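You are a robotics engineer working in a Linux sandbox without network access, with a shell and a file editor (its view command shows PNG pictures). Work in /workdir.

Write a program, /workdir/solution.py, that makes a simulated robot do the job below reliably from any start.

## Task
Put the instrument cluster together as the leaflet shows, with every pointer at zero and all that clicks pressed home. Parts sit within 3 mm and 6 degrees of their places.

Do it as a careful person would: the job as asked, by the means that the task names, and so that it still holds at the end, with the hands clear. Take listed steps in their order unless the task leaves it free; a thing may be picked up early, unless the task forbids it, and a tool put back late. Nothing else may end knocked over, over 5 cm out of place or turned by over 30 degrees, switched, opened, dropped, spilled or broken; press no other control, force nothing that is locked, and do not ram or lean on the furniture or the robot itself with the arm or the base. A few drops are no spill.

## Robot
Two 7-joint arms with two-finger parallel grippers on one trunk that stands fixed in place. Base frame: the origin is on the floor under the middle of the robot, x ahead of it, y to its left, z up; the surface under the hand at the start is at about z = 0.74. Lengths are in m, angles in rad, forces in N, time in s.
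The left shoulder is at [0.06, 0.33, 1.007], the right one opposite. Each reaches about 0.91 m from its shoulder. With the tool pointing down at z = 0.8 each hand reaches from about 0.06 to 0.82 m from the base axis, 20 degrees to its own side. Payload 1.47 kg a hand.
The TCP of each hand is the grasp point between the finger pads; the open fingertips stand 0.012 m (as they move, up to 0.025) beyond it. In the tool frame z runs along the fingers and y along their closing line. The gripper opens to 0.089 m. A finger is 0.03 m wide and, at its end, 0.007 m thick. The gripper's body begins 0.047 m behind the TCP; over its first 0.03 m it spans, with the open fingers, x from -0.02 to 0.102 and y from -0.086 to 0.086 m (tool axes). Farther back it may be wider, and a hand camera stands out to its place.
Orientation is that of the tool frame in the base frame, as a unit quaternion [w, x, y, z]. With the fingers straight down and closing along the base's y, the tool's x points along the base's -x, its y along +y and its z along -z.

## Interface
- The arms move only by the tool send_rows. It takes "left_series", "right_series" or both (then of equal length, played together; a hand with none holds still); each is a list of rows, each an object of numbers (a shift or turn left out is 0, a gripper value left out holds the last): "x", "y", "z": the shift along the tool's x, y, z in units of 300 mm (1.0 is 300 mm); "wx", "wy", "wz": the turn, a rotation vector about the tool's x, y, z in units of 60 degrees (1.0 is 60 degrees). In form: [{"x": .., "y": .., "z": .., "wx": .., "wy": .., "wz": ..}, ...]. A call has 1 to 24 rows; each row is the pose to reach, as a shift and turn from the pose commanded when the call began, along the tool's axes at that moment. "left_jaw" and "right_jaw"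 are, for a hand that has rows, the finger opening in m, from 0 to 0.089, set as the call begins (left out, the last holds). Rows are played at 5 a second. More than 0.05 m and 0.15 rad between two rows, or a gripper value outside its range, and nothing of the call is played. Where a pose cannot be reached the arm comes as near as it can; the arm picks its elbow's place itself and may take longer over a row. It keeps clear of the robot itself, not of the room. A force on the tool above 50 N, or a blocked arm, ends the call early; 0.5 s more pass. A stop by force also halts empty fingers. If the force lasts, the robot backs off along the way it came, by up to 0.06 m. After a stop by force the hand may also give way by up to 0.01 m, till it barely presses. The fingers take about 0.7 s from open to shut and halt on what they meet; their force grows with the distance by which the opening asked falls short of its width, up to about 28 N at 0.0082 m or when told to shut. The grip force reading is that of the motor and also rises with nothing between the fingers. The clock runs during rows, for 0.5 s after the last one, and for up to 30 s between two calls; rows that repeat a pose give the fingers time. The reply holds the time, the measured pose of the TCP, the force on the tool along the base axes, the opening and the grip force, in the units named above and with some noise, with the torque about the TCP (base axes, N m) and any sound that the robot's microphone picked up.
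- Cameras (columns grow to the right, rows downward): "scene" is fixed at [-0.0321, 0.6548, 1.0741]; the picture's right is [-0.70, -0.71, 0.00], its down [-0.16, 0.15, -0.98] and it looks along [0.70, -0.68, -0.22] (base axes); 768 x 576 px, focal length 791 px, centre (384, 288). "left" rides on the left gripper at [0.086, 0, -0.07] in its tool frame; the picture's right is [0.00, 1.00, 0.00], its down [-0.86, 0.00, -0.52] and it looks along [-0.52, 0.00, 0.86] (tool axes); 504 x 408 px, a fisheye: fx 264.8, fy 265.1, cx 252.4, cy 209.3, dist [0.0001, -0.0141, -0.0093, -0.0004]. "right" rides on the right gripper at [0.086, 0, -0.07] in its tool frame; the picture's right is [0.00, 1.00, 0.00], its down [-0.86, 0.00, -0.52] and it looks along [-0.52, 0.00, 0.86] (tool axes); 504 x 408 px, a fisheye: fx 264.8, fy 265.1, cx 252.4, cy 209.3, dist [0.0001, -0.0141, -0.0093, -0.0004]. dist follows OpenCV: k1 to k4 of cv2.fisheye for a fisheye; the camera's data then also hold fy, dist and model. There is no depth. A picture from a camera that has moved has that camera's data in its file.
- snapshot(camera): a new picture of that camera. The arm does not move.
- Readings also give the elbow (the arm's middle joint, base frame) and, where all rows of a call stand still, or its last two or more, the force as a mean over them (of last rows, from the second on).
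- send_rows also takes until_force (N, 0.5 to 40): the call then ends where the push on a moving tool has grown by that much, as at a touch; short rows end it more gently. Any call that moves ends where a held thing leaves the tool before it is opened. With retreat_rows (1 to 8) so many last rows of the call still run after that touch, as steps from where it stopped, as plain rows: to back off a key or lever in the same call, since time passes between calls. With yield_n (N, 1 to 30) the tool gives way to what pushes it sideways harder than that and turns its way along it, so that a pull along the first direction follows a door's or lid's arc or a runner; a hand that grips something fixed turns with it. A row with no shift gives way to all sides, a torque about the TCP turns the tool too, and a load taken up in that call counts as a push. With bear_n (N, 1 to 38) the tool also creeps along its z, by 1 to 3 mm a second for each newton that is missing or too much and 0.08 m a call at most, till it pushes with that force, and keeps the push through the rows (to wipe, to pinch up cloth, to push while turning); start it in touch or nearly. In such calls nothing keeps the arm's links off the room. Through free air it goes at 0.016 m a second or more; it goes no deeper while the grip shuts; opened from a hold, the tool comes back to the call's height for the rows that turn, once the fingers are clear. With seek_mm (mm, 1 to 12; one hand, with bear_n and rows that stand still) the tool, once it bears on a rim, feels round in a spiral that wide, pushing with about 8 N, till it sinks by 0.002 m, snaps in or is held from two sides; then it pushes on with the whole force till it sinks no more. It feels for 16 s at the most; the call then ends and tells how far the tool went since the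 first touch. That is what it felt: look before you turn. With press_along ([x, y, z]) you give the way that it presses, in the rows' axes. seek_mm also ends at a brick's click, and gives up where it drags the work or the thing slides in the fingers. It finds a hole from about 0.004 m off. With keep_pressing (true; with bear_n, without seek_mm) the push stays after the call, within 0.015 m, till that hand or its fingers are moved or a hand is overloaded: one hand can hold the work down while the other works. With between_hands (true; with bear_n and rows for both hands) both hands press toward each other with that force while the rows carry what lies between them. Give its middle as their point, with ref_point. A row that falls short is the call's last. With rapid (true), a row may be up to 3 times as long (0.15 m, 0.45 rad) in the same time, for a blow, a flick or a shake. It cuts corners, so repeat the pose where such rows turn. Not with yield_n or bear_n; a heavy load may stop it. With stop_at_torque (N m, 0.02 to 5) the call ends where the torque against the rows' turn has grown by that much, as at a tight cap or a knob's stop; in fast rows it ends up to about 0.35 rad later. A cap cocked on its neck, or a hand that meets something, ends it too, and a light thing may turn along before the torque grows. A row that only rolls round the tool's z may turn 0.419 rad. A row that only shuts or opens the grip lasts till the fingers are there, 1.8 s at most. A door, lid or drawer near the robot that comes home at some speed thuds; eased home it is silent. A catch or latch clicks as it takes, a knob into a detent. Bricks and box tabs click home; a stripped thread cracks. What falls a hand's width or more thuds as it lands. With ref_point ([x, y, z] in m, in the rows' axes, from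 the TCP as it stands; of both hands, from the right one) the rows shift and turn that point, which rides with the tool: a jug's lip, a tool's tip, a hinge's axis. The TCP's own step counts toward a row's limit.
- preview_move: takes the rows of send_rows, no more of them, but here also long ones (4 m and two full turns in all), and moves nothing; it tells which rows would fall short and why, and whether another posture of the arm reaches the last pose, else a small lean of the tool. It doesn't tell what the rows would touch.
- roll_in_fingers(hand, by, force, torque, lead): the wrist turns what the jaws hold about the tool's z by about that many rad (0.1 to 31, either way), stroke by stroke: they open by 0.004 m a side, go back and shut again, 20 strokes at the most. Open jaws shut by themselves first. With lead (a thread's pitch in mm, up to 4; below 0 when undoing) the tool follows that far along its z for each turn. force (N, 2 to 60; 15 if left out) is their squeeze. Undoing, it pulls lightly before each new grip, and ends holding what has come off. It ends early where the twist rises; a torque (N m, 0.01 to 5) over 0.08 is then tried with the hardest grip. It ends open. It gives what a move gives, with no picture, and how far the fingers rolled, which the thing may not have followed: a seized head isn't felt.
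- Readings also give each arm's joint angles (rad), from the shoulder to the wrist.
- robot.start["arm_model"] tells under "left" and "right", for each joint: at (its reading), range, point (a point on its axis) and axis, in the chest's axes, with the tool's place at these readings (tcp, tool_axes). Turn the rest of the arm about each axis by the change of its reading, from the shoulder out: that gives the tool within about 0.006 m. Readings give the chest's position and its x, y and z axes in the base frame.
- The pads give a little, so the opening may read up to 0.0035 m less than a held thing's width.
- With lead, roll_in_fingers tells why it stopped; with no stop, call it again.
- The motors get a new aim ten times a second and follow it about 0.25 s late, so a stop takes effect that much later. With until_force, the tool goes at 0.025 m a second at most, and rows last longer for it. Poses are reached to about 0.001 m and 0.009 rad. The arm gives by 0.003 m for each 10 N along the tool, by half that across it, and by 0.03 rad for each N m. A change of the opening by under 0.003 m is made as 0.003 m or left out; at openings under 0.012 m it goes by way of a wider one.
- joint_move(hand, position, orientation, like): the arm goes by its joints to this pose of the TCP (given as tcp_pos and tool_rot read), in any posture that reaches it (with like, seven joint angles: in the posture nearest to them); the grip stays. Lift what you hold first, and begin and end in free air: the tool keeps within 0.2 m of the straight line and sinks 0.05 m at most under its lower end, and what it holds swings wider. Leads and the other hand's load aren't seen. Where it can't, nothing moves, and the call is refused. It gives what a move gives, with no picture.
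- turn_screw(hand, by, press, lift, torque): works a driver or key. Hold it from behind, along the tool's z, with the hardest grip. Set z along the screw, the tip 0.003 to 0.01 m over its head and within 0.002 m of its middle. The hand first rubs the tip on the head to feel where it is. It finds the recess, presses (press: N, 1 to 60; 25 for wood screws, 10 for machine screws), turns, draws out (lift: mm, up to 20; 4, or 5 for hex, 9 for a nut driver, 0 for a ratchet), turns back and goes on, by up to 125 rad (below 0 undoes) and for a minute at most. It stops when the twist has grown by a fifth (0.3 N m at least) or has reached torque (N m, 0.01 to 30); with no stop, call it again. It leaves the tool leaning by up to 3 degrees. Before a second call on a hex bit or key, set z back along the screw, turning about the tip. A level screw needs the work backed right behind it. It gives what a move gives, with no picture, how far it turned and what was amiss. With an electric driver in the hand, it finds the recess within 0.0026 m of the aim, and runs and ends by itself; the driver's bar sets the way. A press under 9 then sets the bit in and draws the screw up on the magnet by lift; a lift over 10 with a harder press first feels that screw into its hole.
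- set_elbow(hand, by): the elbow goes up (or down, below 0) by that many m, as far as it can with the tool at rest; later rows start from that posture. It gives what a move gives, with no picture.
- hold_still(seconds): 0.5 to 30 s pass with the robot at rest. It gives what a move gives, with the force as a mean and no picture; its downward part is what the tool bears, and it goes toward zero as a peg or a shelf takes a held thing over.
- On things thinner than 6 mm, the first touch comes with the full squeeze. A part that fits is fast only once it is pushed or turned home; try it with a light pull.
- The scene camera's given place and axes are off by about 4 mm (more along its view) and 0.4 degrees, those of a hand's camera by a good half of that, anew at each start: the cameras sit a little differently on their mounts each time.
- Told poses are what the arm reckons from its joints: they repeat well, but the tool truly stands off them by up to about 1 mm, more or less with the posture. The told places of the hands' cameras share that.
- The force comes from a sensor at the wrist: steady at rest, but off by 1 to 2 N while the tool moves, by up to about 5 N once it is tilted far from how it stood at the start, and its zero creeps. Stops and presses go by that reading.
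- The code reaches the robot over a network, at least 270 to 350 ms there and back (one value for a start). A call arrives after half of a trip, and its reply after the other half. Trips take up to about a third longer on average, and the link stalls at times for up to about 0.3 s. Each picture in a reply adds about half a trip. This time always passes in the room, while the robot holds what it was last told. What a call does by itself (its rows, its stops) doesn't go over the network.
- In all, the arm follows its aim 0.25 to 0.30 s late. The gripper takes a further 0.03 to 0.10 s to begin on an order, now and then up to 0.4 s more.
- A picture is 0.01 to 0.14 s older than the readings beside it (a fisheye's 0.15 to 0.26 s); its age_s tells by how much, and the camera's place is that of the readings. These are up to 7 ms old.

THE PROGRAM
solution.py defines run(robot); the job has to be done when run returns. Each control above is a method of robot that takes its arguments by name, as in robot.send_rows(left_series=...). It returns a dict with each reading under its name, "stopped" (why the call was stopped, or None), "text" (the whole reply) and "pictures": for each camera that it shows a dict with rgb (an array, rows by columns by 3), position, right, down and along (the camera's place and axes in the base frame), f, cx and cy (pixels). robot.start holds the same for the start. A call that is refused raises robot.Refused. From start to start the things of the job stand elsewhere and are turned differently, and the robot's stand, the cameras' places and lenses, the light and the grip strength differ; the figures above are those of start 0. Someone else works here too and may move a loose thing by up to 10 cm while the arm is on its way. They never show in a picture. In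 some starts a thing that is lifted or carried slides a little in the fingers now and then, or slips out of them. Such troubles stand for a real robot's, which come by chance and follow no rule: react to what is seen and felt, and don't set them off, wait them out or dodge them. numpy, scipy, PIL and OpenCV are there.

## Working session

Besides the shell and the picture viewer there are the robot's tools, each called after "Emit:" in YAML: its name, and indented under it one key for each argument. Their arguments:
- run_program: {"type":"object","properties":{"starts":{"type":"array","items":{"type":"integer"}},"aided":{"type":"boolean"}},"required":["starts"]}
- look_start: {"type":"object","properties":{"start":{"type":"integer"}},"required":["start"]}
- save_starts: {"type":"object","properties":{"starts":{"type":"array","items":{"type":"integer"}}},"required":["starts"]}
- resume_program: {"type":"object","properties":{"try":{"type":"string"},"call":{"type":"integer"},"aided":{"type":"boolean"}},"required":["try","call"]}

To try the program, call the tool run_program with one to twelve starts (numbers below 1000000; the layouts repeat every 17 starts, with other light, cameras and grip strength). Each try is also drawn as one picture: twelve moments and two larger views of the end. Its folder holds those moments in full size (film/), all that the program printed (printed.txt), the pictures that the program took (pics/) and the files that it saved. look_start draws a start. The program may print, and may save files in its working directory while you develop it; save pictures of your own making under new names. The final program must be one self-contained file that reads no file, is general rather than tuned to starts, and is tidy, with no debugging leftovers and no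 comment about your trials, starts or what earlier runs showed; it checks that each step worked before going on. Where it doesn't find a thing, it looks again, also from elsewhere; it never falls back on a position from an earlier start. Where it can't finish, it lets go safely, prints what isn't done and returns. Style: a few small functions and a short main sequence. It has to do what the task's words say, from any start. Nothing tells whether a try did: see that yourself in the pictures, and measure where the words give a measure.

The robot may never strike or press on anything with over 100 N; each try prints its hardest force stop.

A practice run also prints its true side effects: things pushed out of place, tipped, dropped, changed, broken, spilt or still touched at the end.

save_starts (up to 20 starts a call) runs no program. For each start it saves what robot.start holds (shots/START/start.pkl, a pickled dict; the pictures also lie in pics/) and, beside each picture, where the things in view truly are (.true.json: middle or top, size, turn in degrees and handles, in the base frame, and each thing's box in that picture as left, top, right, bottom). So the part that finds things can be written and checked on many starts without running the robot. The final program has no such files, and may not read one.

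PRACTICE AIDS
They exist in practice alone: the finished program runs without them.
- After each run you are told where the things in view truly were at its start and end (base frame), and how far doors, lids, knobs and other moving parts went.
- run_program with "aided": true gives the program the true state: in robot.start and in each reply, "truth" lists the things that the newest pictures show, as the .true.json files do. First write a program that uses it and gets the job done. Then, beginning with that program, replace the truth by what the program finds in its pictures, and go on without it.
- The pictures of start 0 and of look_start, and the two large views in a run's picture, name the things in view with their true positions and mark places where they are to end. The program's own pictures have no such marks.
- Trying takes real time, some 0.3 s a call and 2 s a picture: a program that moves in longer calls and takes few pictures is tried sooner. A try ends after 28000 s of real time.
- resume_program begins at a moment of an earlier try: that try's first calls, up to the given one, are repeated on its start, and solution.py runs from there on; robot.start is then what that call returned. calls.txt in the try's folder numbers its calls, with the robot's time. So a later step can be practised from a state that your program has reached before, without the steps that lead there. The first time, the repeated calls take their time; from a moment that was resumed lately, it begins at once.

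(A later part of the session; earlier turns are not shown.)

```bash
cd /workdir && cat src/20_vision.py src/30_hand.py
```

```text
# ---------------------------------------------------------------- pictures

class View:
    """A picture of a hand's camera, with the pose of the tool that took it."""

    def __init__(self, picture, hand):
        self.hand, self.tool, self.width, self.maps = hand, hand.pose, hand.width, {}
        self.rgb = picture['rgb'].astype(np.float32)
        self.focal = np.array([picture['f'], picture['fy']])
        self.centre = np.array([picture['cx'], picture['cy']]) - 0.5
        self.dist = np.array([*picture['dist'][::-1], 1.0])
        self.gripper = gripper_shape(self.width, grow=1.2)
        red, green, blue = np.log(cv2.GaussianBlur(self.rgb, (0, 0), 0.6) + 3).transpose(2, 0, 1)
        self.tint = np.dstack([red - green, blue - green, green])

    @property
    def camera(self):
        return self.tool @ self.hand.mount

    def project(self, points):
        """Pixels of points given in the camera's frame."""
        r = np.linalg.norm(points[..., :2], axis=-1) + 1e-12
        angle = np.arctan2(r, points[..., 2])
        return self.centre + self.focal * points[..., :2] * (angle * np.polyval(self.dist, angle ** 2) / r)[..., None]

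    def shows(self, points, others=()):
        """Which points of the camera's frame are in the picture and hidden by neither the gripper nor other things."""
        pixels, size = self.project(points), np.array(self.rgb.shape[1::-1])
        seen = ((pixels > 3) & (pixels < size - 4)).all(-1) & (unit(points)[..., 2] > 0.53)
        seen &= ~self.gripper.hides(self.hand.mount[:3, 3], apply(self.hand.mount, points), 0.0)
        for other in others:
            into = inv(other.pose) @ self.camera
            rays, centre = unit(points), apply(inv(into), other.shape.middle)
            near = seen & (np.linalg.norm(np.cross(rays, centre), axis=-1) < other.shape.radius)
            seen[near] = ~other.shape.hides(into[:3, 3], apply(into, points[near]))
        return seen

    def closeness(self, point, others=()):
        """How well a point of the base frame is seen: zero if it is not."""
        point = apply(inv(self.camera), [point])
        return (self.shows(point, others) * point[:, 2] / (point ** 2).sum())[0]

    def white(self):
        """The tint of white in this camera, from the blue of the kit boards."""
        tints, blue = self.tint.reshape(-1, 3), np.array(BLUE[:2])
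        for tolerance in (0.25, 0.15, 0.08, 0.05, 0.05):
            near = tints[(np.abs(tints[:, :2] - blue) < tolerance).all(1) & (tints[:, 2] > 3.3)]
            if len(near) < 1500:
                return None
            blue = np.median(near[:, :2], 0)
        return np.median(near, 0) - (*BLUE[:2], -0.48)

    def likeness(self, colour, pixels):
        """How like a colour the picture is at these pixels, from 0 to 1."""
        if colour not in self.maps:
            u, v, light = (self.tint - self.hand.white).transpose(2, 0, 1)
            off = ((u - colour[0]) ** 2 + (v - colour[1]) ** 2) / colour[2] ** 2
            within = np.clip(0.5 + 4 * np.minimum(light - colour[3], colour[4] - light), 0, 1)
            self.maps[colour] = (within / (1 + off ** 2)).astype(np.float32)
        return sample(self.maps[colour], pixels)

    def seen(self, colour, points):
        """How like a colour these points of the base frame look; zero where they are out of sight."""
        points = apply(inv(self.camera), points)
        return self.shows(points) * self.likeness(colour, self.project(points))

    def find_edges(self, T, edges, reach):
        """For each edge sample the strongest step in colour across it: pixel, normal and weight."""
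        points = apply(T, edges[:, :3])
        pixels = self.project(points)
        along = unit(self.project(points + 1e-4 * edges[:, 3:6] @ T[:3, :3].T) - pixels)
        normal = along[:, ::-1] * (1, -1)
        offsets = np.arange(-reach - 1, reach + 1.01, 0.25)
        across = pixels[:, None] + offsets[:, None] * normal[:, None]
        profile = sum(sample(self.rgb, across + k * along[:, None], cv2.INTER_CUBIC) for k in (-1, 0, 1)) / 3
        step, offsets = profile[:, 6:] - profile[:, :-6], offsets[3:-3]
        strength = np.where(edges[:, 6:] == 0, np.linalg.norm(step, axis=2), edges[:, 6:] * step.sum(2) / 1.7)
        before, here, after = strength[:, :-2], strength[:, 1:-1], strength[:, 2:]
        peaks = np.where((here >= before) & (here > after), here, 0) / (1 + (offsets[1:-1] / reach) ** 2)
        best = np.arange(len(edges)), peaks.argmax(1)
        a, b, c = before[best], here[best], after[best]
        offset = offsets[1:-1][best[1]] + 0.25 * np.clip((a - c) / (2 * (a - 2 * b + c) - 1e-6), -1, 1)
        return pixels + offset[:, None] * normal, normal, np.clip((peaks[best] - 5) / 20, 0, 1)


def sample(image, pixels, how=cv2.INTER_LINEAR):
    return cv2.remap(image, pixels.astype(np.float32), None, how)


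# ---------------------------------------------------------------- finding parts

@lru_cache(None)
def template(shape, rest):
    """A resting shape seen from above: its pose over the ground, pixel size, height, and its colours' masks by yaw."""
    T = pose(-apply(shape.rests[rest], shape.middle) * (1, 1, 0)) @ shape.rests[rest]
    pixel = float(np.clip(shape.radius / MM / 14, 1.2, 3.5))
    count = int(shape.radius / MM / pixel) + 5
    steps = (np.arange(3 * (2 * count + 1)) - 3 * count - 1) * pixel / 3
    eye = apply(inv(T), (0, 0, 20.0))
    depth, paint = shape.cast(eye, unit(apply(inv(T), grid(steps, steps)) - eye))
    masks, turned = {}, {}
    for colour in shape.keys:
        inner = (paint == shape.colours.index(colour)).astype(np.float32)
        if inner.sum() > 100:
            outer = cv2.dilate(inner, cv2.getStructuringElement(cv2.MORPH_ELLIPSE, (21, 21))) - inner
            masks[colour] = 9 * cv2.resize(inner / inner.sum() - outer / outer.sum(), (2 * count + 1,) * 2,
                                           interpolation=cv2.INTER_AREA)
    for yaw in range(0, 360, 3 if shape.big else 15):
        about = cv2.getRotationMatrix2D((count, count), -yaw, 1)
        new = np.array([cv2.warpAffine(mask, about, mask.shape) for mask in masks.values()])
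        if all(np.abs(new - old).sum() > 0.13 * np.abs(new).sum() for old in turned.values()):
            turned[yaw] = new
    return T, pixel, 20 - np.median(depth[paint >= 0]), list(masks), turned


def sightings(view, shape, ground, centre, reach, others=()):
    """Score, pose and the point seen, for the places within reach mm that look like a shape resting at this height."""
    for rest in range(len(shape.rests)):
        T, pixel, height, colours, turned = template(shape, rest)
        steps = np.arange(-reach, reach, pixel)
        plane = grid(steps, steps) + (*centre[:2], ground + height)
        points = apply(inv(view.camera), plane)
        seen, pixels = view.shows(points, others), view.project(points)
        layers = [np.where(seen, view.likeness(colour, pixels), np.float32(0.3)) for colour in colours]
        scores = [np.prod([cv2.filter2D(layer, -1, mask).clip(0) for layer, mask in zip(layers, masks)], 0)
                  for masks in turned.values()]
        best, yaws = np.max(scores, 0) ** (1 / len(colours)), np.array(list(turned))[np.argmax(scores, 0)]
        for _ in range(6):
            row, column = np.unravel_index(best.argmax(), best.shape)
            if best[row, column] > 0.2:
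                place = pose((*plane[row, column, :2], ground)) @ turn(z=yaws[row, column]) @ T
                yield float(best[row, column]), place, plane[row, column]
            cv2.circle(best, (int(column), int(row)), int(shape.radius / MM / pixel), -1, -1)


def fit_edges(pairs, place, spread, reaches):
    """Finds the parameters x for which the marks of shapes best match pictures.

    pairs holds (view, shape, other things in the way); place(x) gives each shape's pose in
    its camera, and spread how far each parameter is expected to be from zero.
    Returns x and the share of the edges that were found where they belong.
    """
    spread = np.asarray(spread, float)
    x, share = np.zeros(len(spread)), 0.0
    for reach in reaches:
        found = []
        for k, ((view, shape, others), T) in enumerate(zip(pairs, place(x))):
            edges = shape.edges(inv(T)[:3, 3])
            if others is not None:
                edges = edges[~shape.hides(inv(T)[:3, 3], edges[:, :3]) & view.shows(apply(T, edges[:, :3]), others)]
            if len(edges) > 8:
                found.append((k, view, edges[:, :3], *view.find_edges(T, edges, reach)))
        if not found:
            return x, 0.0

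        def misses(x):
            poses = place(x)
            return np.concatenate([((view.project(apply(poses[k], points)) - pixels) * normal).sum(1)
                                   for k, view, points, pixels, normal, _ in found])
        clear = np.concatenate([f[-1] for f in found])
        miss, change = misses(x), np.zeros(len(x))
        slopes = np.stack([(misses(x + 0.01 * e) - miss) / 0.01 for e in np.eye(len(x))], 1)
        for scale in (0.6, 0.4, 0.25, 0.2, 0.2):
            weight = 4 * clear / (1 + ((miss + slopes @ change) / (scale * reach)) ** 2) ** 2
            change = -np.linalg.solve(slopes.T * weight @ slopes + np.diag(spread ** -2),
                                      slopes.T * weight @ miss + x / spread ** 2)
        x = x + change
        share = np.mean((clear > 0.15) & (np.abs(miss + slopes @ change) < 0.7))
    return x, share


def nudge(x):
    return shift(*x[:3]) @ turn(*x[3:6])


FIXED = 1e-3
FLAT = (5, 5, 2, FIXED, FIXED, 4)
FREE = (5, 5, 5, 3, 3, 4)
WIDE, NARROW = (7, 5, 3.5, 2.5, 1.5, 1.5), (3, 2, 1.5, 1.5)


def locate(views, shape, guess, spread=FLAT, reaches=WIDE, others=()):
    """A part's pose near a guess, by its edges, and how well it matches; spread is along and about its axes."""
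    cameras = [inv(view.camera) @ guess for view in views]
    x, share = fit_edges([(view, shape, others) for view in views],
                         lambda x: [C @ nudge(x) for C in cameras], spread, reaches)
    return guess @ nudge(x), share


def resemblance(views, shape, T, others=()):
    """How well the pictures show each colour of a shape where it belongs, from 0 to 1."""
    steps, found = np.linspace(-1, 1, 80) * shape.radius / MM, [[] for _ in shape.colours]
    for view in views:
        C = inv(view.camera) @ T
        centre = apply(C, shape.middle)
        across = unit(np.cross(centre, (0.4, 1, 0)))
        rays = unit(apply(pose(centre, np.transpose([across, np.cross(unit(centre), across), unit(centre)])),
                          grid(steps, steps)))
        depth, paint = shape.cast(inv(C)[:3, 3], rays @ C[:3, :3])
        points = rays * np.minimum(depth, 1.0)[..., None]
        facing = np.hypot(*np.gradient(np.minimum(depth, 1.0))) < 2 * (steps[1] - steps[0]) * MM
        seen, pixels = view.shows(points, others) & facing, view.project(points)
        for k, colour in enumerate(shape.colours):
            found[k] += view.likeness(colour, pixels)[seen & (paint == k)].tolist()
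    return np.mean([(sum(values) + 3) / (len(values) + 10) for values in found])


def along_axes(spread, T):
    """A spread given along the axes of one frame, along those of the frame T in it."""
    return np.sqrt(np.reshape(spread, (2, 3)) ** 2 @ T[:3, :3] ** 2).ravel()


def settle(views, shape, guess, others=(), sure=False):
    """The pose of a resting part near a rough guess, turned the way that matches best, and how well it does.

    Unless the pictures are sure to tell its height, a small part is taken to lie at the height guessed.
    """
    spread = (6, 6, 2, shape.tips, shape.tips, 4) if shape.big else (3, 3, 2 if sure else 0.3, shape.tips, shape.tips, 10)
    fits = [locate(views, shape, T, along_axes(spread, T), (10, *WIDE) if shape.big else WIDE, others)
            for T in (guess @ flip for flip in shape.flips) if T[2, 2] > -0.5]
    return max(((T, (share + resemblance(views, shape, T, others)) / 2) for T, share in fits), key=lambda fit: fit[1])


def calibrate(hand, views, parts):
    """Finds how the camera sits on its hand from its own fingers and from level parts; returns how well all fits."""
    pairs = [pair for view in views
             for pair in [(view, gripper_shape(view.width), None)] + [(view, part.shape, ()) for part in parts]]

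    def poses(x):
        return [level(part.pose) @ shift(*p[:3]) @ turn(z=p[3]) for part, p in zip(parts, x[6:].reshape(-1, 4))]

    def place(x):
        mount = inv(CAMERA @ nudge(x))
        return [mount @ T for view in views for T in (np.eye(4), *(inv(view.tool) @ T for T in poses(x)))]
    x, share = fit_edges(pairs, place, [3, 3, 5, 0.4, 0.4, 0.4] + [6, 6, 6, 3] * len(parts), (14, 10) + WIDE)
    hand.mount = CAMERA @ nudge(x)
    for part, T in zip(parts, poses(x)):
        part.pose = T
    return share


# ---------------------------------------------------------------- arms

CRUISE = 0.9


class Arm:
    """Forward and inverse kinematics from the robot's own arm model."""

    def __init__(self, start, side):
        model = start['arm_model'][side]
        self.chest = pose(start['chest position'], np.array(start['chest axes']).T)
        self.zero, self.limits = np.array(model['at']), np.array(model['range']).T
        self.points, self.axes = np.array(model['point']), unit(np.array(model['axis']))
        self.tool = pose(model['tcp'], Rotation.from_matrix(np.array(model['tool_axes']).T).as_matrix())
        self.shoulder = apply(self.chest, self.points[0])
        self.sense = 1 if side == 'left' else -1

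    def forward(self, q):
        """The tool's pose and its Jacobian."""
        T, points, axes = self.chest, [], []
        for point, axis, angle in zip(self.points, self.axes, q - self.zero):
            points.append(apply(T, point))
            axes.append(T[:3, :3] @ axis)
            joint = spin(axis * angle)
            joint[:3, 3] = point - joint[:3, :3] @ point
            T = T @ joint
        T = T @ self.tool
        return T, np.vstack([np.cross(axes, T[:3, 3] - points).T, np.transpose(axes)])

    def spare(self, T):
        """How much reach is left at this pose, in m."""
        to_shoulder = self.shoulder - apply(T, (0, 0, -0.247))
        along = to_shoulder @ T[:3, 2]
        return 0.648 - np.hypot(along, np.sqrt(max(to_shoulder @ to_shoulder - along ** 2, 0)) - 0.076)

    def posture(self, T):
        """Joint angles for a pose with the elbow up and clear of the joint limits, or None."""
        way = apply(T, (0, 0, -0.247)) - self.shoulder
        azimuth = np.arctan2(way[1], way[0])
        roll = (self.sense * (np.arctan2(-T[1, 0], -T[0, 0]) - azimuth)) % (2 * np.pi) - np.pi
        low, high = self.limits[0] + 0.25, self.limits[1] - 0.25
        for last in (roll, -roll, 0.0):
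            q = np.array([-self.sense * azimuth, 0.4, 0.0, 1.9, 0.0, 0.9, np.clip(last, low[6], high[6])])
            for step in range(40):
                now, jacobian = self.forward(q)
                error = np.r_[T[:3, 3] - now[:3, 3], 0.3 * rotvec(T @ inv(now))]
                jacobian[3:] *= 0.3
                wish = np.where((q < low) | (q > high), 0.1, [0, 0, 1e-2, 0, 0, 0, 0]) * (step < 30)
                goal = np.clip(q * [1, 1, 0, 1, 1, 1, 1], low, high)
                change = np.linalg.solve(jacobian.T @ jacobian + np.diag(wish ** 2 + 2e-4),
                                         jacobian.T @ error + wish ** 2 * (goal - q))
                q = q + change * min(1, 0.4 / (np.abs(change).max() + 1e-9))
            if np.linalg.norm(error) < 1e-3 and (q > low - 0.12).all() and (q < high + 0.12).all():
                return q
        return None


class Hand:
    """One arm with its gripper and camera; load is the part that it holds, and grip the tool's pose on that part."""

    def __init__(self, robot, side):
        self.robot, self.side, self.arm = robot, side, Arm(robot.start, side)
        self.mount, self.white, self.snaps = CAMERA, None, 0
        self.load, self.grip, self.held = None, None, 0.0
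        self.note(robot.start)
        self.aim = self.pose

    def note(self, reply):
        """Takes over the readings of a reply."""
        w, x, y, z = reply[self.side + '_tool_rot']
        self.pose = pose(reply[self.side + '_tcp_pos'], Rotation.from_quat([x, y, z, w]).as_matrix())
        self.force = np.array(reply[self.side + '_ft_force'])
        self.joints = np.array(reply[self.side + '_joint angles'])
        self.width = reply[self.side + '_grip_width'] / MM
        self.snaps += (reply.get('heard') or '').count('snap')
        if self.load:
            self.load.pose = self.pose @ inv(self.grip)

    def rows(self, path):
        steps = [inv(self.aim) @ T for T in path]
        return [dict(zip(('x', 'y', 'z', 'wx', 'wy', 'wz'),
                         np.r_[step[:3, 3] / 0.3, rotvec(step) / (np.pi / 3)].tolist())) for step in steps]

    def path(self, goals, step):
        path = [self.aim]
        for goal in goals:
            start, (distance, angle) = path[-1], apart(path[-1], goal)
            count = max(1, int(np.ceil(max(distance / step, angle / 8))))
            path += [blend(start, goal, (k + 1) / count) for k in range(count)]
        return path[1:]

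    def arrive(self, reply, goal, straight=True):
        """Keeps track of the commanded pose and the load after a move; tells whether the goal was reached."""
        self.note(reply)
        cut = bool(reply['stopped']) or 'out of reach' in reply['text']
        if cut and straight and 'out of reach' not in reply['text']:
            way = goal[:3, 3] - self.aim[:3, 3]
            done = (self.pose[:3, 3] - self.aim[:3, 3]) @ way / (way @ way + 1e-9)
            self.aim = blend(self.aim, goal, np.clip(done, 0, 1))
        else:
            self.aim = self.pose if cut else goal
        if self.load and self.width < self.held - 3:
            name, self.load = self.load.shape.name, None
            raise Trouble(f'the {name} left the fingers')
        return not cut

    def move(self, *goals, jaw=None, step=40.0, rest=1, **options):
        """Goes straight through poses, by step mm a row, and rests at the last for some rows."""
        path = self.path(goals, step) + [goals[-1]] * rest
        if jaw is not None:
            options[self.side + '_jaw'] = float(np.clip(jaw * MM, 0, 0.089))
        for first in range(0, len(path), 24):
            rows = path[first:first + 24]
            reply = self.robot.send_rows(**{self.side + '_series': self.rows(rows)}, **options)
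            if not self.arrive(reply, rows[-1], len(goals) == 1):
                return False
        return True

    def within_reach(self, T):
        """The pose, drawn toward the shoulder as far as is needed."""
        inward = unit((self.arm.shoulder - T[:3, 3]) * (1, 1, 0))
        return pose(inward * 1.1 * max(0.0, 0.012 - self.arm.spare(T))) @ T

    def raised(self, T):
        return self.within_reach(pose((0, 0, max(0.0, CRUISE - T[2, 3]))) @ T)

    def go(self, goal, jaw=None):
        """Goes through free air: up, across and down, and by the joints where the wrist has to turn far."""
        distance, angle = apart(self.aim, goal)
        way = [self.raised(self.aim), self.raised(goal)] if distance > 100 or angle > 25 else []
        posture = self.arm.posture(way[-1] if way else goal)
        if posture is None:
            raise Trouble('a pose is out of reach')
        if np.abs(posture - self.joints)[4:].max() < 1.3 and self.move(*way, goal, jaw=jaw):
            return
        if self.aim[2, 3] < CRUISE - MM:
            self.move(self.raised(self.aim), rest=0)
        over = self.raised(goal)
        x, y, z, w = Rotation.from_matrix(over[:3, :3]).as_quat()
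        self.arrive(self.robot.joint_move(hand=self.side, position=over[:3, 3].tolist(), orientation=[w, x, y, z],
                                          like=posture.tolist()), over, False)
        if not self.move(goal, jaw=jaw):
            raise Trouble('the arm did not get through')

    def lower(self, goal, start, end=0.0, force=2.0):
        """Comes along the tool's z from start mm before a pose to end mm beyond it, or to a touch.

        It makes up for the joints' lag on the way, and returns how far beyond the pose it got.
        """
        lag = np.zeros(2)
        for z, step in ((-start - 3, 5), (-start, 3), (end, 2)):
            if not self.move(goal @ shift(*lag, z), step=step, until_force=force if z == end else 4):
                break
            lag -= (inv(goal) @ self.pose)[:2, 3] / MM
        return (inv(goal) @ self.pose)[2, 3] / MM

    def press(self, force):
        """Pushes down, and a little toward the shoulder, since the arm gives way outward."""
        way = 0.4 * unit((self.arm.shoulder - self.aim[:3, 3]) * (1, 1, 0)) - (0, 0, 1)
        start, height = self.aim, self.pose[2, 3]
        self.move(pose(way * (force + 3) * MM) @ start, step=1.7, rest=0, until_force=force)
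        self.move(pose((0, 0, self.pose[2, 3] - height)) @ start, step=5)

    def take(self, part, grip, width):
        """Shuts the fingers on a part and checks that they hold it; they centre it, but leave it as deep as it was."""
        x, _, z = (inv(part.pose @ grip) @ self.pose)[:3, 3] / MM
        opening = self.width
        self.move(self.aim, jaw=0)
        if not 0.88 * width - 1 < self.width < 1.1 * width + 1:
            self.move(self.aim, jaw=opening)
            self.move(self.within_reach(self.aim @ shift(z=-40)), step=15)
            raise Trouble(f'the fingers missed the {part.shape.name}')
        self.load, self.grip, self.held = part, grip @ shift(x, 0, z), self.width

    def release(self, back, wider=5.0):
        self.load = None
        self.move(self.aim, jaw=self.width + wider)
        self.move(self.within_reach(self.aim @ shift(z=-back)), step=15)

    def look(self):
        reply = self.robot.snapshot(camera=self.side)
        self.snaps += (reply.get('heard') or '').count('snap')
        return View(reply['pictures'][self.side], self)

    def measure_load(self, view, spread):
        """Corrects the grip from a picture; the spread is given along the tool's axes."""
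        T, share = locate([view], self.load.shape, view.tool @ inv(self.grip), along_axes(spread, inv(self.grip)))
        note('in hand', self.load.shape.name, share, inv(view.tool) @ T @ self.grip)
        self.load.pose, self.grip = T, inv(T) @ view.tool

    def lookout(self, x, y, z):
        """A pose from which the camera at this point looks down, the gripper being on the robot's side of it."""
        return self.within_reach(hand_at((x, y, z), 180, -20) @ shift(-86, 0, 70))
```

```bash
cd /workdir && cat src/40_bench.py src/50_handling.py
```

```text
# ---------------------------------------------------------------- the bench

Plan = namedtuple('Plan', 'hand grip width opening cost')
KIT = {CIRCUIT: 1, DIAL: 1, HOOD: 1, LENS: 1, LAMP: 4, LONG: 2, SHORT: 2, BUTTON: 1, DISPLAY: 1}


class Bench:
    """The two hands and what is known of the things before them."""

    def __init__(self, robot):
        self.left, self.right = self.hands = Hand(robot, 'left'), Hand(robot, 'right')
        self.fixed, self.loose, self.phantoms, self.views, self.level = [], [], [], [], 0.748

    def things(self, *but):
        return [part for part in self.fixed + self.loose if part not in but]

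    def fitted(self, shape):
        return [part for part in self.fixed if part.shape is shape]

    def fix(self, part):
        self.loose.remove(part)
        self.fixed.append(part)

    def use(self, hand):
        """Parks the other hand at its side."""
        other = self.right if hand is self.left else self.left
        if other.arm.sense * other.aim[1, 3] < 0.44 or other.aim[2, 3] < CRUISE - MM:
            other.go(other.lookout(0.45, 0.5 * other.arm.sense, 1.04))
        return hand

    def clear(self, T):
        """The tool pose, pushed back from the leaflet as far as is needed."""
        for leaflet in self.fitted(LEAFLET):
            x, y, _ = apply(inv(leaflet.pose) @ T, gripper_shape(60).hull).T
            T = pose(-leaflet.pose[:3, 1] * (y[np.abs(x) < 0.25] + 0.015).max(initial=0)) @ T
        return T

    def drop(self, points, things):
        """The points moved up or down to the surface of the table or of the things on it."""
        centre = points.reshape(-1, 3).mean(0)
        reach, eye = np.linalg.norm((points - centre)[..., :2], axis=-1).max(), np.array([*centre[:2], 50.0])
        heights, rays = np.full(points.shape[:-1], self.level - 8 * MM), unit(points - eye)
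        for part in things:
            if np.linalg.norm((part.middle - centre)[:2]) < reach + part.shape.radius:
                depth = part.shape.cast(apply(inv(part.pose), eye), rays @ part.pose[:3, :3])[0]
                heights = np.maximum(heights, eye[2] + depth * rays[..., 2])
        return np.concatenate([points[..., :2], heights[..., None]], -1)

    def candidates(self, view, shape, others, area):
        """Score and rough pose of what looks like a shape, on the kit board and table or in an area (centre, mm)."""
        eye = view.camera[:3, 3]
        centre, reach = area or ([*(eye + 0.2 * view.camera[:3, 2])[:2], self.level], 400 if shape.big else 240)
        for score, T, point in sightings(view, shape, centre[2], centre, reach, others):
            if not (area or shape.big):
                under = (T[:3, 3] if tilt(T) < 30 else point) + grid(*[np.array([-2.0, 0, 2])] * 2)
                rise = np.median(self.drop(under, self.fitted(BOARD))[..., 2]) - self.level
                T = pose((point - eye) / (point - eye)[2] * rise) @ T
            if T[0, 3] > 0.24:
                yield score * min(1.0, 0.8 + 0.05 * view.closeness(point)), Part(shape, T)

    def search(self, views, shape, but=None, area=None):
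        """The parts of this shape that the pictures show and that are not known yet, best first."""
        others, tried, found, parts = self.things(but), [], [], []
        known = [part for part in others if not (part.shape.big or shape.big)]
        for score, rough in sorted((item for view in views for item in self.candidates(view, shape, others, area)),
                                   key=lambda item: -item[0]):
            if len(tried) < 12 and not any(rough.overlaps(part, 0.4) and rough.upright == part.upright for part in tried):
                tried.append(rough)
                nearest = sorted(views, key=lambda view: -view.closeness(rough.middle, others))[:3]
                T, quality = settle(nearest, shape, rough.pose, others)
                doubt = sum(part.shape is shape and rough.overlaps(part, 0.5) for part in self.phantoms)
                found.append((np.sqrt(score * quality) - 0.05 * doubt, Part(shape, T)))
        for merit, part in sorted(found, key=lambda item: -item[0]):
            if merit > 0.44 and not any(part.overlaps(other, 0.8) for other in parts + known):
                note('found', shape.name, merit, part.pose)
                parts.append(part)
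        return parts

    def survey(self, thorough):
        """Looks over the bench and lists the loose parts anew; if thorough, from more places and on the plates too."""
        x, y, _ = self.fitted(HOUSING)[0].middle
        places = {self.right: [(0.45, -0.4), (0.68, -0.4)],
                  self.left: [(x + i, y + j) for i, j in ((-0.03, 0.36), (0.1, 0.36), (0.23, 0.36), (0.2, 0.11), (-0.03, 0.11))]}
        if thorough:
            places[self.right] += [(x + 0.2, y - 0.12), (x + 0.03, y - 0.05), (x - 0.08, y - 0.12)]
            places[self.left] += [(x + 0.04, y + 0.02), (x - 0.1, y + 0.25), (x + 0.05, y + 0.5)]
        self.views, self.loose = [], []
        for hand, points in places.items():
            self.use(hand)
            for point in points:
                hand.go(hand.lookout(*point, 0.99 if hand is self.left else 1.04), jaw=89)
                self.views.append(hand.look())
        self.take_stock(thorough)

    def take_stock(self, thorough):
        if not self.fitted(LEAFLET):
            self.find_leaflet()
        for shape, count in KIT.items():
            plates = [(part.pose[:3, 3], 150) for part in self.things() if part.shape in (CIRCUIT, DIAL)]
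            for area in [None] + plates * thorough:
                missing = count - sum(part.shape is shape for part in self.things())
                self.loose += self.search(self.views, shape, area=area)[:missing] if missing else []

    def find_leaflet(self):
        """Finds the foot of the leaflet, and along it the stretch where there is paper."""
        housing, steps = self.fitted(HOUSING)[0].pose, np.arange(-450, 450, 5.0)
        feet = [(score, T) for view in self.views
                for score, T, _ in sightings(view, FOOT, self.level, apply(housing, (0, 0.3, 0)), 400)
                if (inv(housing) @ T)[1, 3] > 0.22 and abs(heading(inv(housing) @ T)) < 45]
        if feet:
            T = max(feet, key=lambda foot: foot[0])[1] @ turn(x=-35)
            margin = apply(T @ shift(z=14), grid(steps, np.zeros(1)))
            paper = sum(view.seen(WHITE, margin) - view.seen(MINT, margin) for view in self.views)[0]
            self.fixed.append(Part(LEAFLET, T @ shift(steps[np.convolve(paper, np.ones(85), 'same').argmax()])))
            note('found', 'leaflet', 0, self.fixed[-1].pose)

    def inspect(self, views, part):
        """Measures a loose part anew, and finds it again if it has been moved."""
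        T, quality = settle(views, part.shape, part.pose, self.things(part), sure=True)
        note('inspect', part.shape.name, quality, T)
        if quality < 0.52:
            found = self.search(views, part.shape, part)
            if not found:
                self.phantoms.append(part)
                raise Trouble(f'the {part.shape.name} is no longer there')
            T = settle(views, part.shape, found[0].pose, self.things(part), sure=True)[0]
        part.pose = T

    def best(self, part, plans, place=None):
        """The plan that is in reach at the part and at its place, keeps the gripper clear and costs least, or None."""
        steps = np.arange(-140, 140, 1.5)
        points = self.drop(apply(part.pose, plans[0].grip[:3, 3]) + grid(steps, steps), self.things(part))
        points = points[points[..., 2] > apply(part.pose, part.shape.hull)[:, 2].min() + 3 * MM]
        chosen, least = None, np.inf
        for plan in sorted(plans, key=lambda plan: plan.cost):
            goals = [T @ plan.grip for T in (part.pose, place) if T is not None]
            if plan.cost + 1.25 < least and all(plan.hand.arm.spare(shift(z=z) @ goal) > 0.008
                                                for goal in goals for z in (0, 25)):
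                gap = gripper_shape(plan.opening).gap(apply(inv(goals[0]), points))
                cost = plan.cost + 10 / np.clip(gap, 0.1, 8)
                if gap > 1 and cost < least and all(plan.hand.arm.posture(goal) is not None for goal in goals):
                    chosen, least = plan, cost
        note('plan', chosen and chosen.hand.side, least, part.pose @ (chosen or plans[0]).grip)
        return chosen

    def room(self, part, size):
        """Points on bare, flat ground with room for a rectangle of this size (mm along x and y)."""
        steps = np.arange(-500, 500, 5.0)
        points = self.drop(self.fitted(BOARD)[0].middle + grid(steps, steps), self.things(part))
        bare = np.max([view.seen(BLUE, points) + view.seen(MINT, points) for view in self.views], 0) > 0.3
        footprint = np.ones((size[1] // 5, size[0] // 5), np.uint8)
        return points[sum(cv2.erode((bare & (np.abs(points[..., 2] - height) < MM)).astype(np.uint8), footprint)
                          for height in (self.level, self.level - 8 * MM)) > 0]


# ---------------------------------------------------------------- handling parts

ROUGH = 50


def grips(hands, width, frame, depth, yaws, leans=(0,), offsets=(0,), cost=0.0, play=7.0):
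    """Plans for pinching a part at the origin of a level frame on it; a leaning finger holds it near its low corner."""
    return [Plan(hand, frame @ pinch(width, depth, yaw, offset, lean), width, width + play,
                 cost + 2 * rank + 0.3 * abs(lean) + 0.1 * abs(offset))
            for rank, hand in enumerate(hands) for yaw in yaws for lean in leans
            for offset in (offsets if lean == 0 else [np.sign(lean) * 10])]


def pick(bench, part, plans_for, place=None):
    """Looks at a part from near by, takes it by the best of the plans and lifts it; returns the hand and the plan."""
    plan = bench.best(part, plans_for(bench, part), place)
    for _ in range(6):
        hand, views = bench.use((plan or plans_for(bench, part)[0]).hand), []
        above = part.pose @ plan.grip if plan else hand_at(part.middle + (0, 0, 0.025), 180)
        for side in (-40, 40):
            hand.go(hand.within_reach(bench.clear(shift(z=72) @ above @ shift(-70, side))), jaw=60)
            views.append(hand.look())
        bench.inspect(views, part)
        plan = bench.best(part, plans_for(bench, part), place)
        if plan is None:
            raise Blocked(f'the {part.shape.name} cannot be reached')
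        if plan.hand is not hand:
            continue
        hand.go(hand.within_reach(part.pose @ plan.grip @ shift(z=-28)), jaw=plan.opening)
        if not still_there(bench, hand.look(), part):
            continue
        if hand.lower(part.pose @ plan.grip, 14, force=4) < -2:
            hand.move(hand.within_reach(hand.aim @ shift(z=-40)))
            raise Trouble(f'the fingers met something at the {part.shape.name}')
        hand.take(part, plan.grip, plan.width)
        hand.move(hand.within_reach(shift(z=20) @ hand.aim), step=8, rest=0)
        return hand, plan
    raise Trouble(f'the {part.shape.name} does not keep its place')


def still_there(bench, view, part):
    """Checks a part's pose in a last picture and corrects it a little."""
    spread = along_axes((1, 1, 0.2, FIXED, FIXED, 2), part.pose)
    T, share = locate([view], part.shape, part.pose, spread, WIDE, bench.things(part))
    quality = (share + resemblance([view], part.shape, T, bench.things(part))) / 2
    note('still', part.shape.name, quality, inv(part.pose) @ T)
    if quality > 0.42 and apart(T, part.pose)[0] < 3:
        part.pose = T
        return True
    return False


def set_down(bench, hand):
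    """Lays the load on a free spot, turned so that it is easy to take again."""
    part, housing = hand.load, bench.fitted(HOUSING)[0]
    spots = bench.room(part, (130, 285) if part.shape.big else (90, 90))
    wish = housing.middle + (0.0, 0.3 * hand.arm.sense, 0.0)
    axis = part.pose[:3, 1 if part.shape.big else 2]
    for spot in spots[np.argsort(np.linalg.norm(spots - wish, axis=1))][::7][:40]:
        for direction in (0, 180) if part.shape.big else (-45, 0, -90, 45, 90):
            T = turn(z=direction - np.degrees(np.arctan2(axis[1], axis[0]))) @ part.pose
            hull = apply(T, part.shape.hull)
            goal = pose(spot - [*apply(T, part.shape.middle)[:2], hull[:, 2].min()]) @ T @ hand.grip
            if hand.arm.spare(goal) > 0.03 and hand.arm.posture(goal) is not None:
                hand.go(shift(z=12) @ goal)
                hand.move(shift(z=-5) @ goal, step=2.5, until_force=2)
                hand.release(50, 8)
                return
    raise Trouble(f'there is no room for the {part.shape.name}')


def lying_frame(part):
    """A level frame on a part that lies on its side, with the part's top toward -y."""
    return turn(z=180 * (part.pose[2, 1] < 0)) @ turn(x=-90)


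def lamp_grips(bench, part):
    """A lying lamp is taken by its plug, ready for the other hand; where that fails, anyhow, to lay it elsewhere."""
    if part.upright:
        return grips(bench.hands, 11.5, shift(z=6), 4.5, range(0, 360, 15), (0, -10, -20))
    flat = lying_frame(part)
    plans = grips([bench.left], 6.5, flat, 4.0, [90], offsets=[16.8], play=9)
    corners = np.array([(s * r, y) for r, y in ((3.25, 9), (5.7, 4.5), (5.7, -4.5), (2.5, -9.3)) for s in (-1, 1)])
    square = heading(bench.fitted(HOUSING)[0].pose) - heading(part.pose @ flat)
    for yaw in [0, 90, 180, 270, *(square + np.arange(0, 360, 10))]:
        x, y = (corners @ turn(z=yaw)[:2, :2]).T
        first, last = y < y.min() + 0.3, y > y.max() - 0.3
        askew = abs(x[first].mean() - x[last].mean())
        centre = turn(z=yaw) @ shift((x[first].mean() + x[last].mean()) / 2, (y.min() + y.max()) / 2)
        margin = 12 - askew / 2 - 2 * (askew < 0.1)
        plans += grips(bench.hands, np.ptp(y), shift(z=4.5) @ flat @ centre, 4.3, [0], (0, -15, 15, -25, 25, -35, 35),
                       (0, -margin, margin), ROUGH + np.ptp(y) / 2 + 25 * askew / np.ptp(y))
    return plans


def display_grips(bench, part):
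    """A lying display is taken by the lower part of its ends, ready for the other hand."""
    if part.upright:
        return display_top_grips(bench.hands, part)
    flat, leans = lying_frame(part), (0, -15, 15, -25, 25)
    return (grips([bench.left], 34, flat, 5.5, [90], offsets=[9.5])
            + grips(bench.hands, 34, shift(z=7.5) @ flat, 2, (90, 270), leans, (0, -10, 10), ROUGH)
            + grips(bench.hands, 19.5, shift(z=5.25) @ flat, 3, (0, 180), leans, (0, -12, 12), ROUGH + 4))


def display_top_grips(hands, part):
    """The fingers stand a little to the rear, clear of the housing's wall."""
    return grips(hands, 34, shift(0, 5, 12), 4.5, (90, 270))


def hand_over(bench, part):
    """Passes a part from the left hand, which holds its foot, to the right one, which takes it from above."""
    left, right = bench.hands
    meeting = bench.fitted(HOUSING)[0].middle * (1, 1, 0) + (0.03, 0.165, bench.level + 0.1)
    left.go(hand_at(meeting, 90, -60) @ pose(-inv(left.grip)[:3, 3]))
    plans = display_top_grips([right], part) if part.shape is DISPLAY else grips([right], 11.5, shift(z=6), 4.5, (90, 270))
    plan, views = min(plans, key=lambda plan: (part.pose @ plan.grip)[1, 0]), []
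    for side in (-35, 35):
        right.go(part.pose @ plan.grip @ shift(0, side, -42), jaw=plan.opening)
        views.append(right.look())
    holder = [Part(gripper_shape(left.width), left.pose)]
    T, share = locate(views, part.shape, part.pose, (2, 2, 2, *[part.shape.tips] * 3), WIDE, holder)
    note('hand-over', part.shape.name, share, inv(part.pose) @ T)
    if part.shape is DISPLAY and resemblance(views, DISPLAY, T @ turn(z=180), holder) > resemblance(views, DISPLAY, T, holder):
        T = T @ turn(z=180)
        plan = min(plans, key=lambda plan: (T @ plan.grip)[1, 0])
    part.pose = T
    right.move(T @ plan.grip @ shift(z=-24))
    if right.lower(T @ plan.grip, 8, force=3) < -3:
        right.move(T @ plan.grip @ shift(z=-50))
        raise Trouble('the hands did not meet')
    right.take(part, plan.grip, plan.width)
    left.release(60, 9)
    return bench.use(right)


def take_upright(bench, shape, plans_for, place):
    """Takes a lamp or the display so that it hangs upright in a hand."""
    part = find(bench, shape)
    for _ in range(4):
        hand, plan = pick(bench, part, plans_for, place if part.upright else None)
        if part.upright:
            return hand
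        if plan.cost < ROUGH:
            return hand_over(bench, part)
        set_down(bench, hand)
    raise Trouble(f'the {shape.name} could not be stood up')


def feel_in(hand, home, rim, view):
    """Sets the load on its hole or pin; it stands rim mm over its place while it misses.

    A touch beside the hole tells how deep the load is in the fingers, which the picture leaves open.
    """
    snaps = hand.snaps
    error = hand.lower(home @ shift(z=rim) @ hand.grip @ shift(y=4), 3, 4, 1.5)
    sight = apply(inv(view.camera) @ view.tool @ inv(hand.grip), hand.load.shape.middle) @ hand.mount[:3, :3].T
    note('touch', hand.load.shape.name, error, hand.pose)
    hand.grip = hand.grip @ shift(*(sight / sight[2] * error))
    spots = grid(*[np.arange(-3, 3.01, 0.1)] * 2)
    chance = (1 + (spots ** 2).sum(2) / MM ** 2) ** -3
    for _ in range(24):
        if hand.snaps > snaps:
            return
        spot = spots.reshape(-1, 3)[cv2.GaussianBlur(chance, (0, 0), 3).argmax()]
        sunk = hand.lower(home @ pose(spot) @ shift(z=rim) @ hand.grip, 1.5, rim + 3)
        tried = (inv(home) @ hand.load.pose)[:3, 3] * (1, 1, 0)
        note('sunk', '', sunk, pose(tried))
        if sunk > 1.5:
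            return
        chance *= 1 - 0.85 * np.exp(-((spots - tried) ** 2).sum(2) / (0.5 * MM) ** 2)
    raise Trouble(f'the {hand.load.shape.name} did not go in')


def press_top(hand, top, opening, snaps):
    """Presses with the fingertips on a tool pose that just touches a part, until the part clicks."""
    hand.go(top @ shift(z=-12), jaw=opening)
    error = hand.lower(top, 3, 6)
    note('top', '', error, top)
    for force in (22, 32):
        if hand.snaps == snaps:
            hand.press(force)
    hand.move(hand.aim @ shift(z=-40))
    if hand.snaps == snaps:
        raise Trouble('there was no click')


def tips_on(tool, point, opening):
    """The tool pose that is turned like this one and has its fingertips on a point."""
    return pose(point, tool[:3, :3]) @ shift(z=-tip_length(opening))


def remeasure(bench, views, part, spread=(2, 2, 1, FIXED, FIXED, 1), hidden_by=()):
    """Measures a part of the cluster as the hand that is to work on it sees it."""
    others = [other for other in bench.fixed if other is not part and other.shape is not BOARD] + list(hidden_by)
    T, share = locate(views, part.shape, part.pose, spread, WIDE, others)
    note('remeasure', part.shape.name, share, inv(part.pose) @ T)
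    if share < 0.35:
        raise Trouble(f'the {part.shape.name} is not where it was')
    part.pose = T
    return T


def find(bench, shape):
    """A loose part of this shape; looks again and from elsewhere, and at last under the dial plate."""
    for stage in range(4):
        parts = [part for part in bench.loose if part.shape is shape]
        if parts:
            return parts[0]
        if stage == 2:
            shift_dial(bench)
        if stage < 3:
            bench.survey(thorough=stage > 0)
    raise Trouble(f'no {shape.name} is to be seen')


def dial_grips(bench, part):
    block, leans = shift(0, 36, 6), (0, -10, 10, -20, 20)
    return (grips(bench.hands, 28, block, 4, (90, 270), leans, (0, -5, 5), play=12)
            + grips(bench.hands, 14, block, 3, (0, 180), leans, cost=5, play=10))


def shift_dial(bench):
    for part in [part for part in bench.loose if part.shape is DIAL]:
        set_down(bench, pick(bench, part, dial_grips)[0])
```

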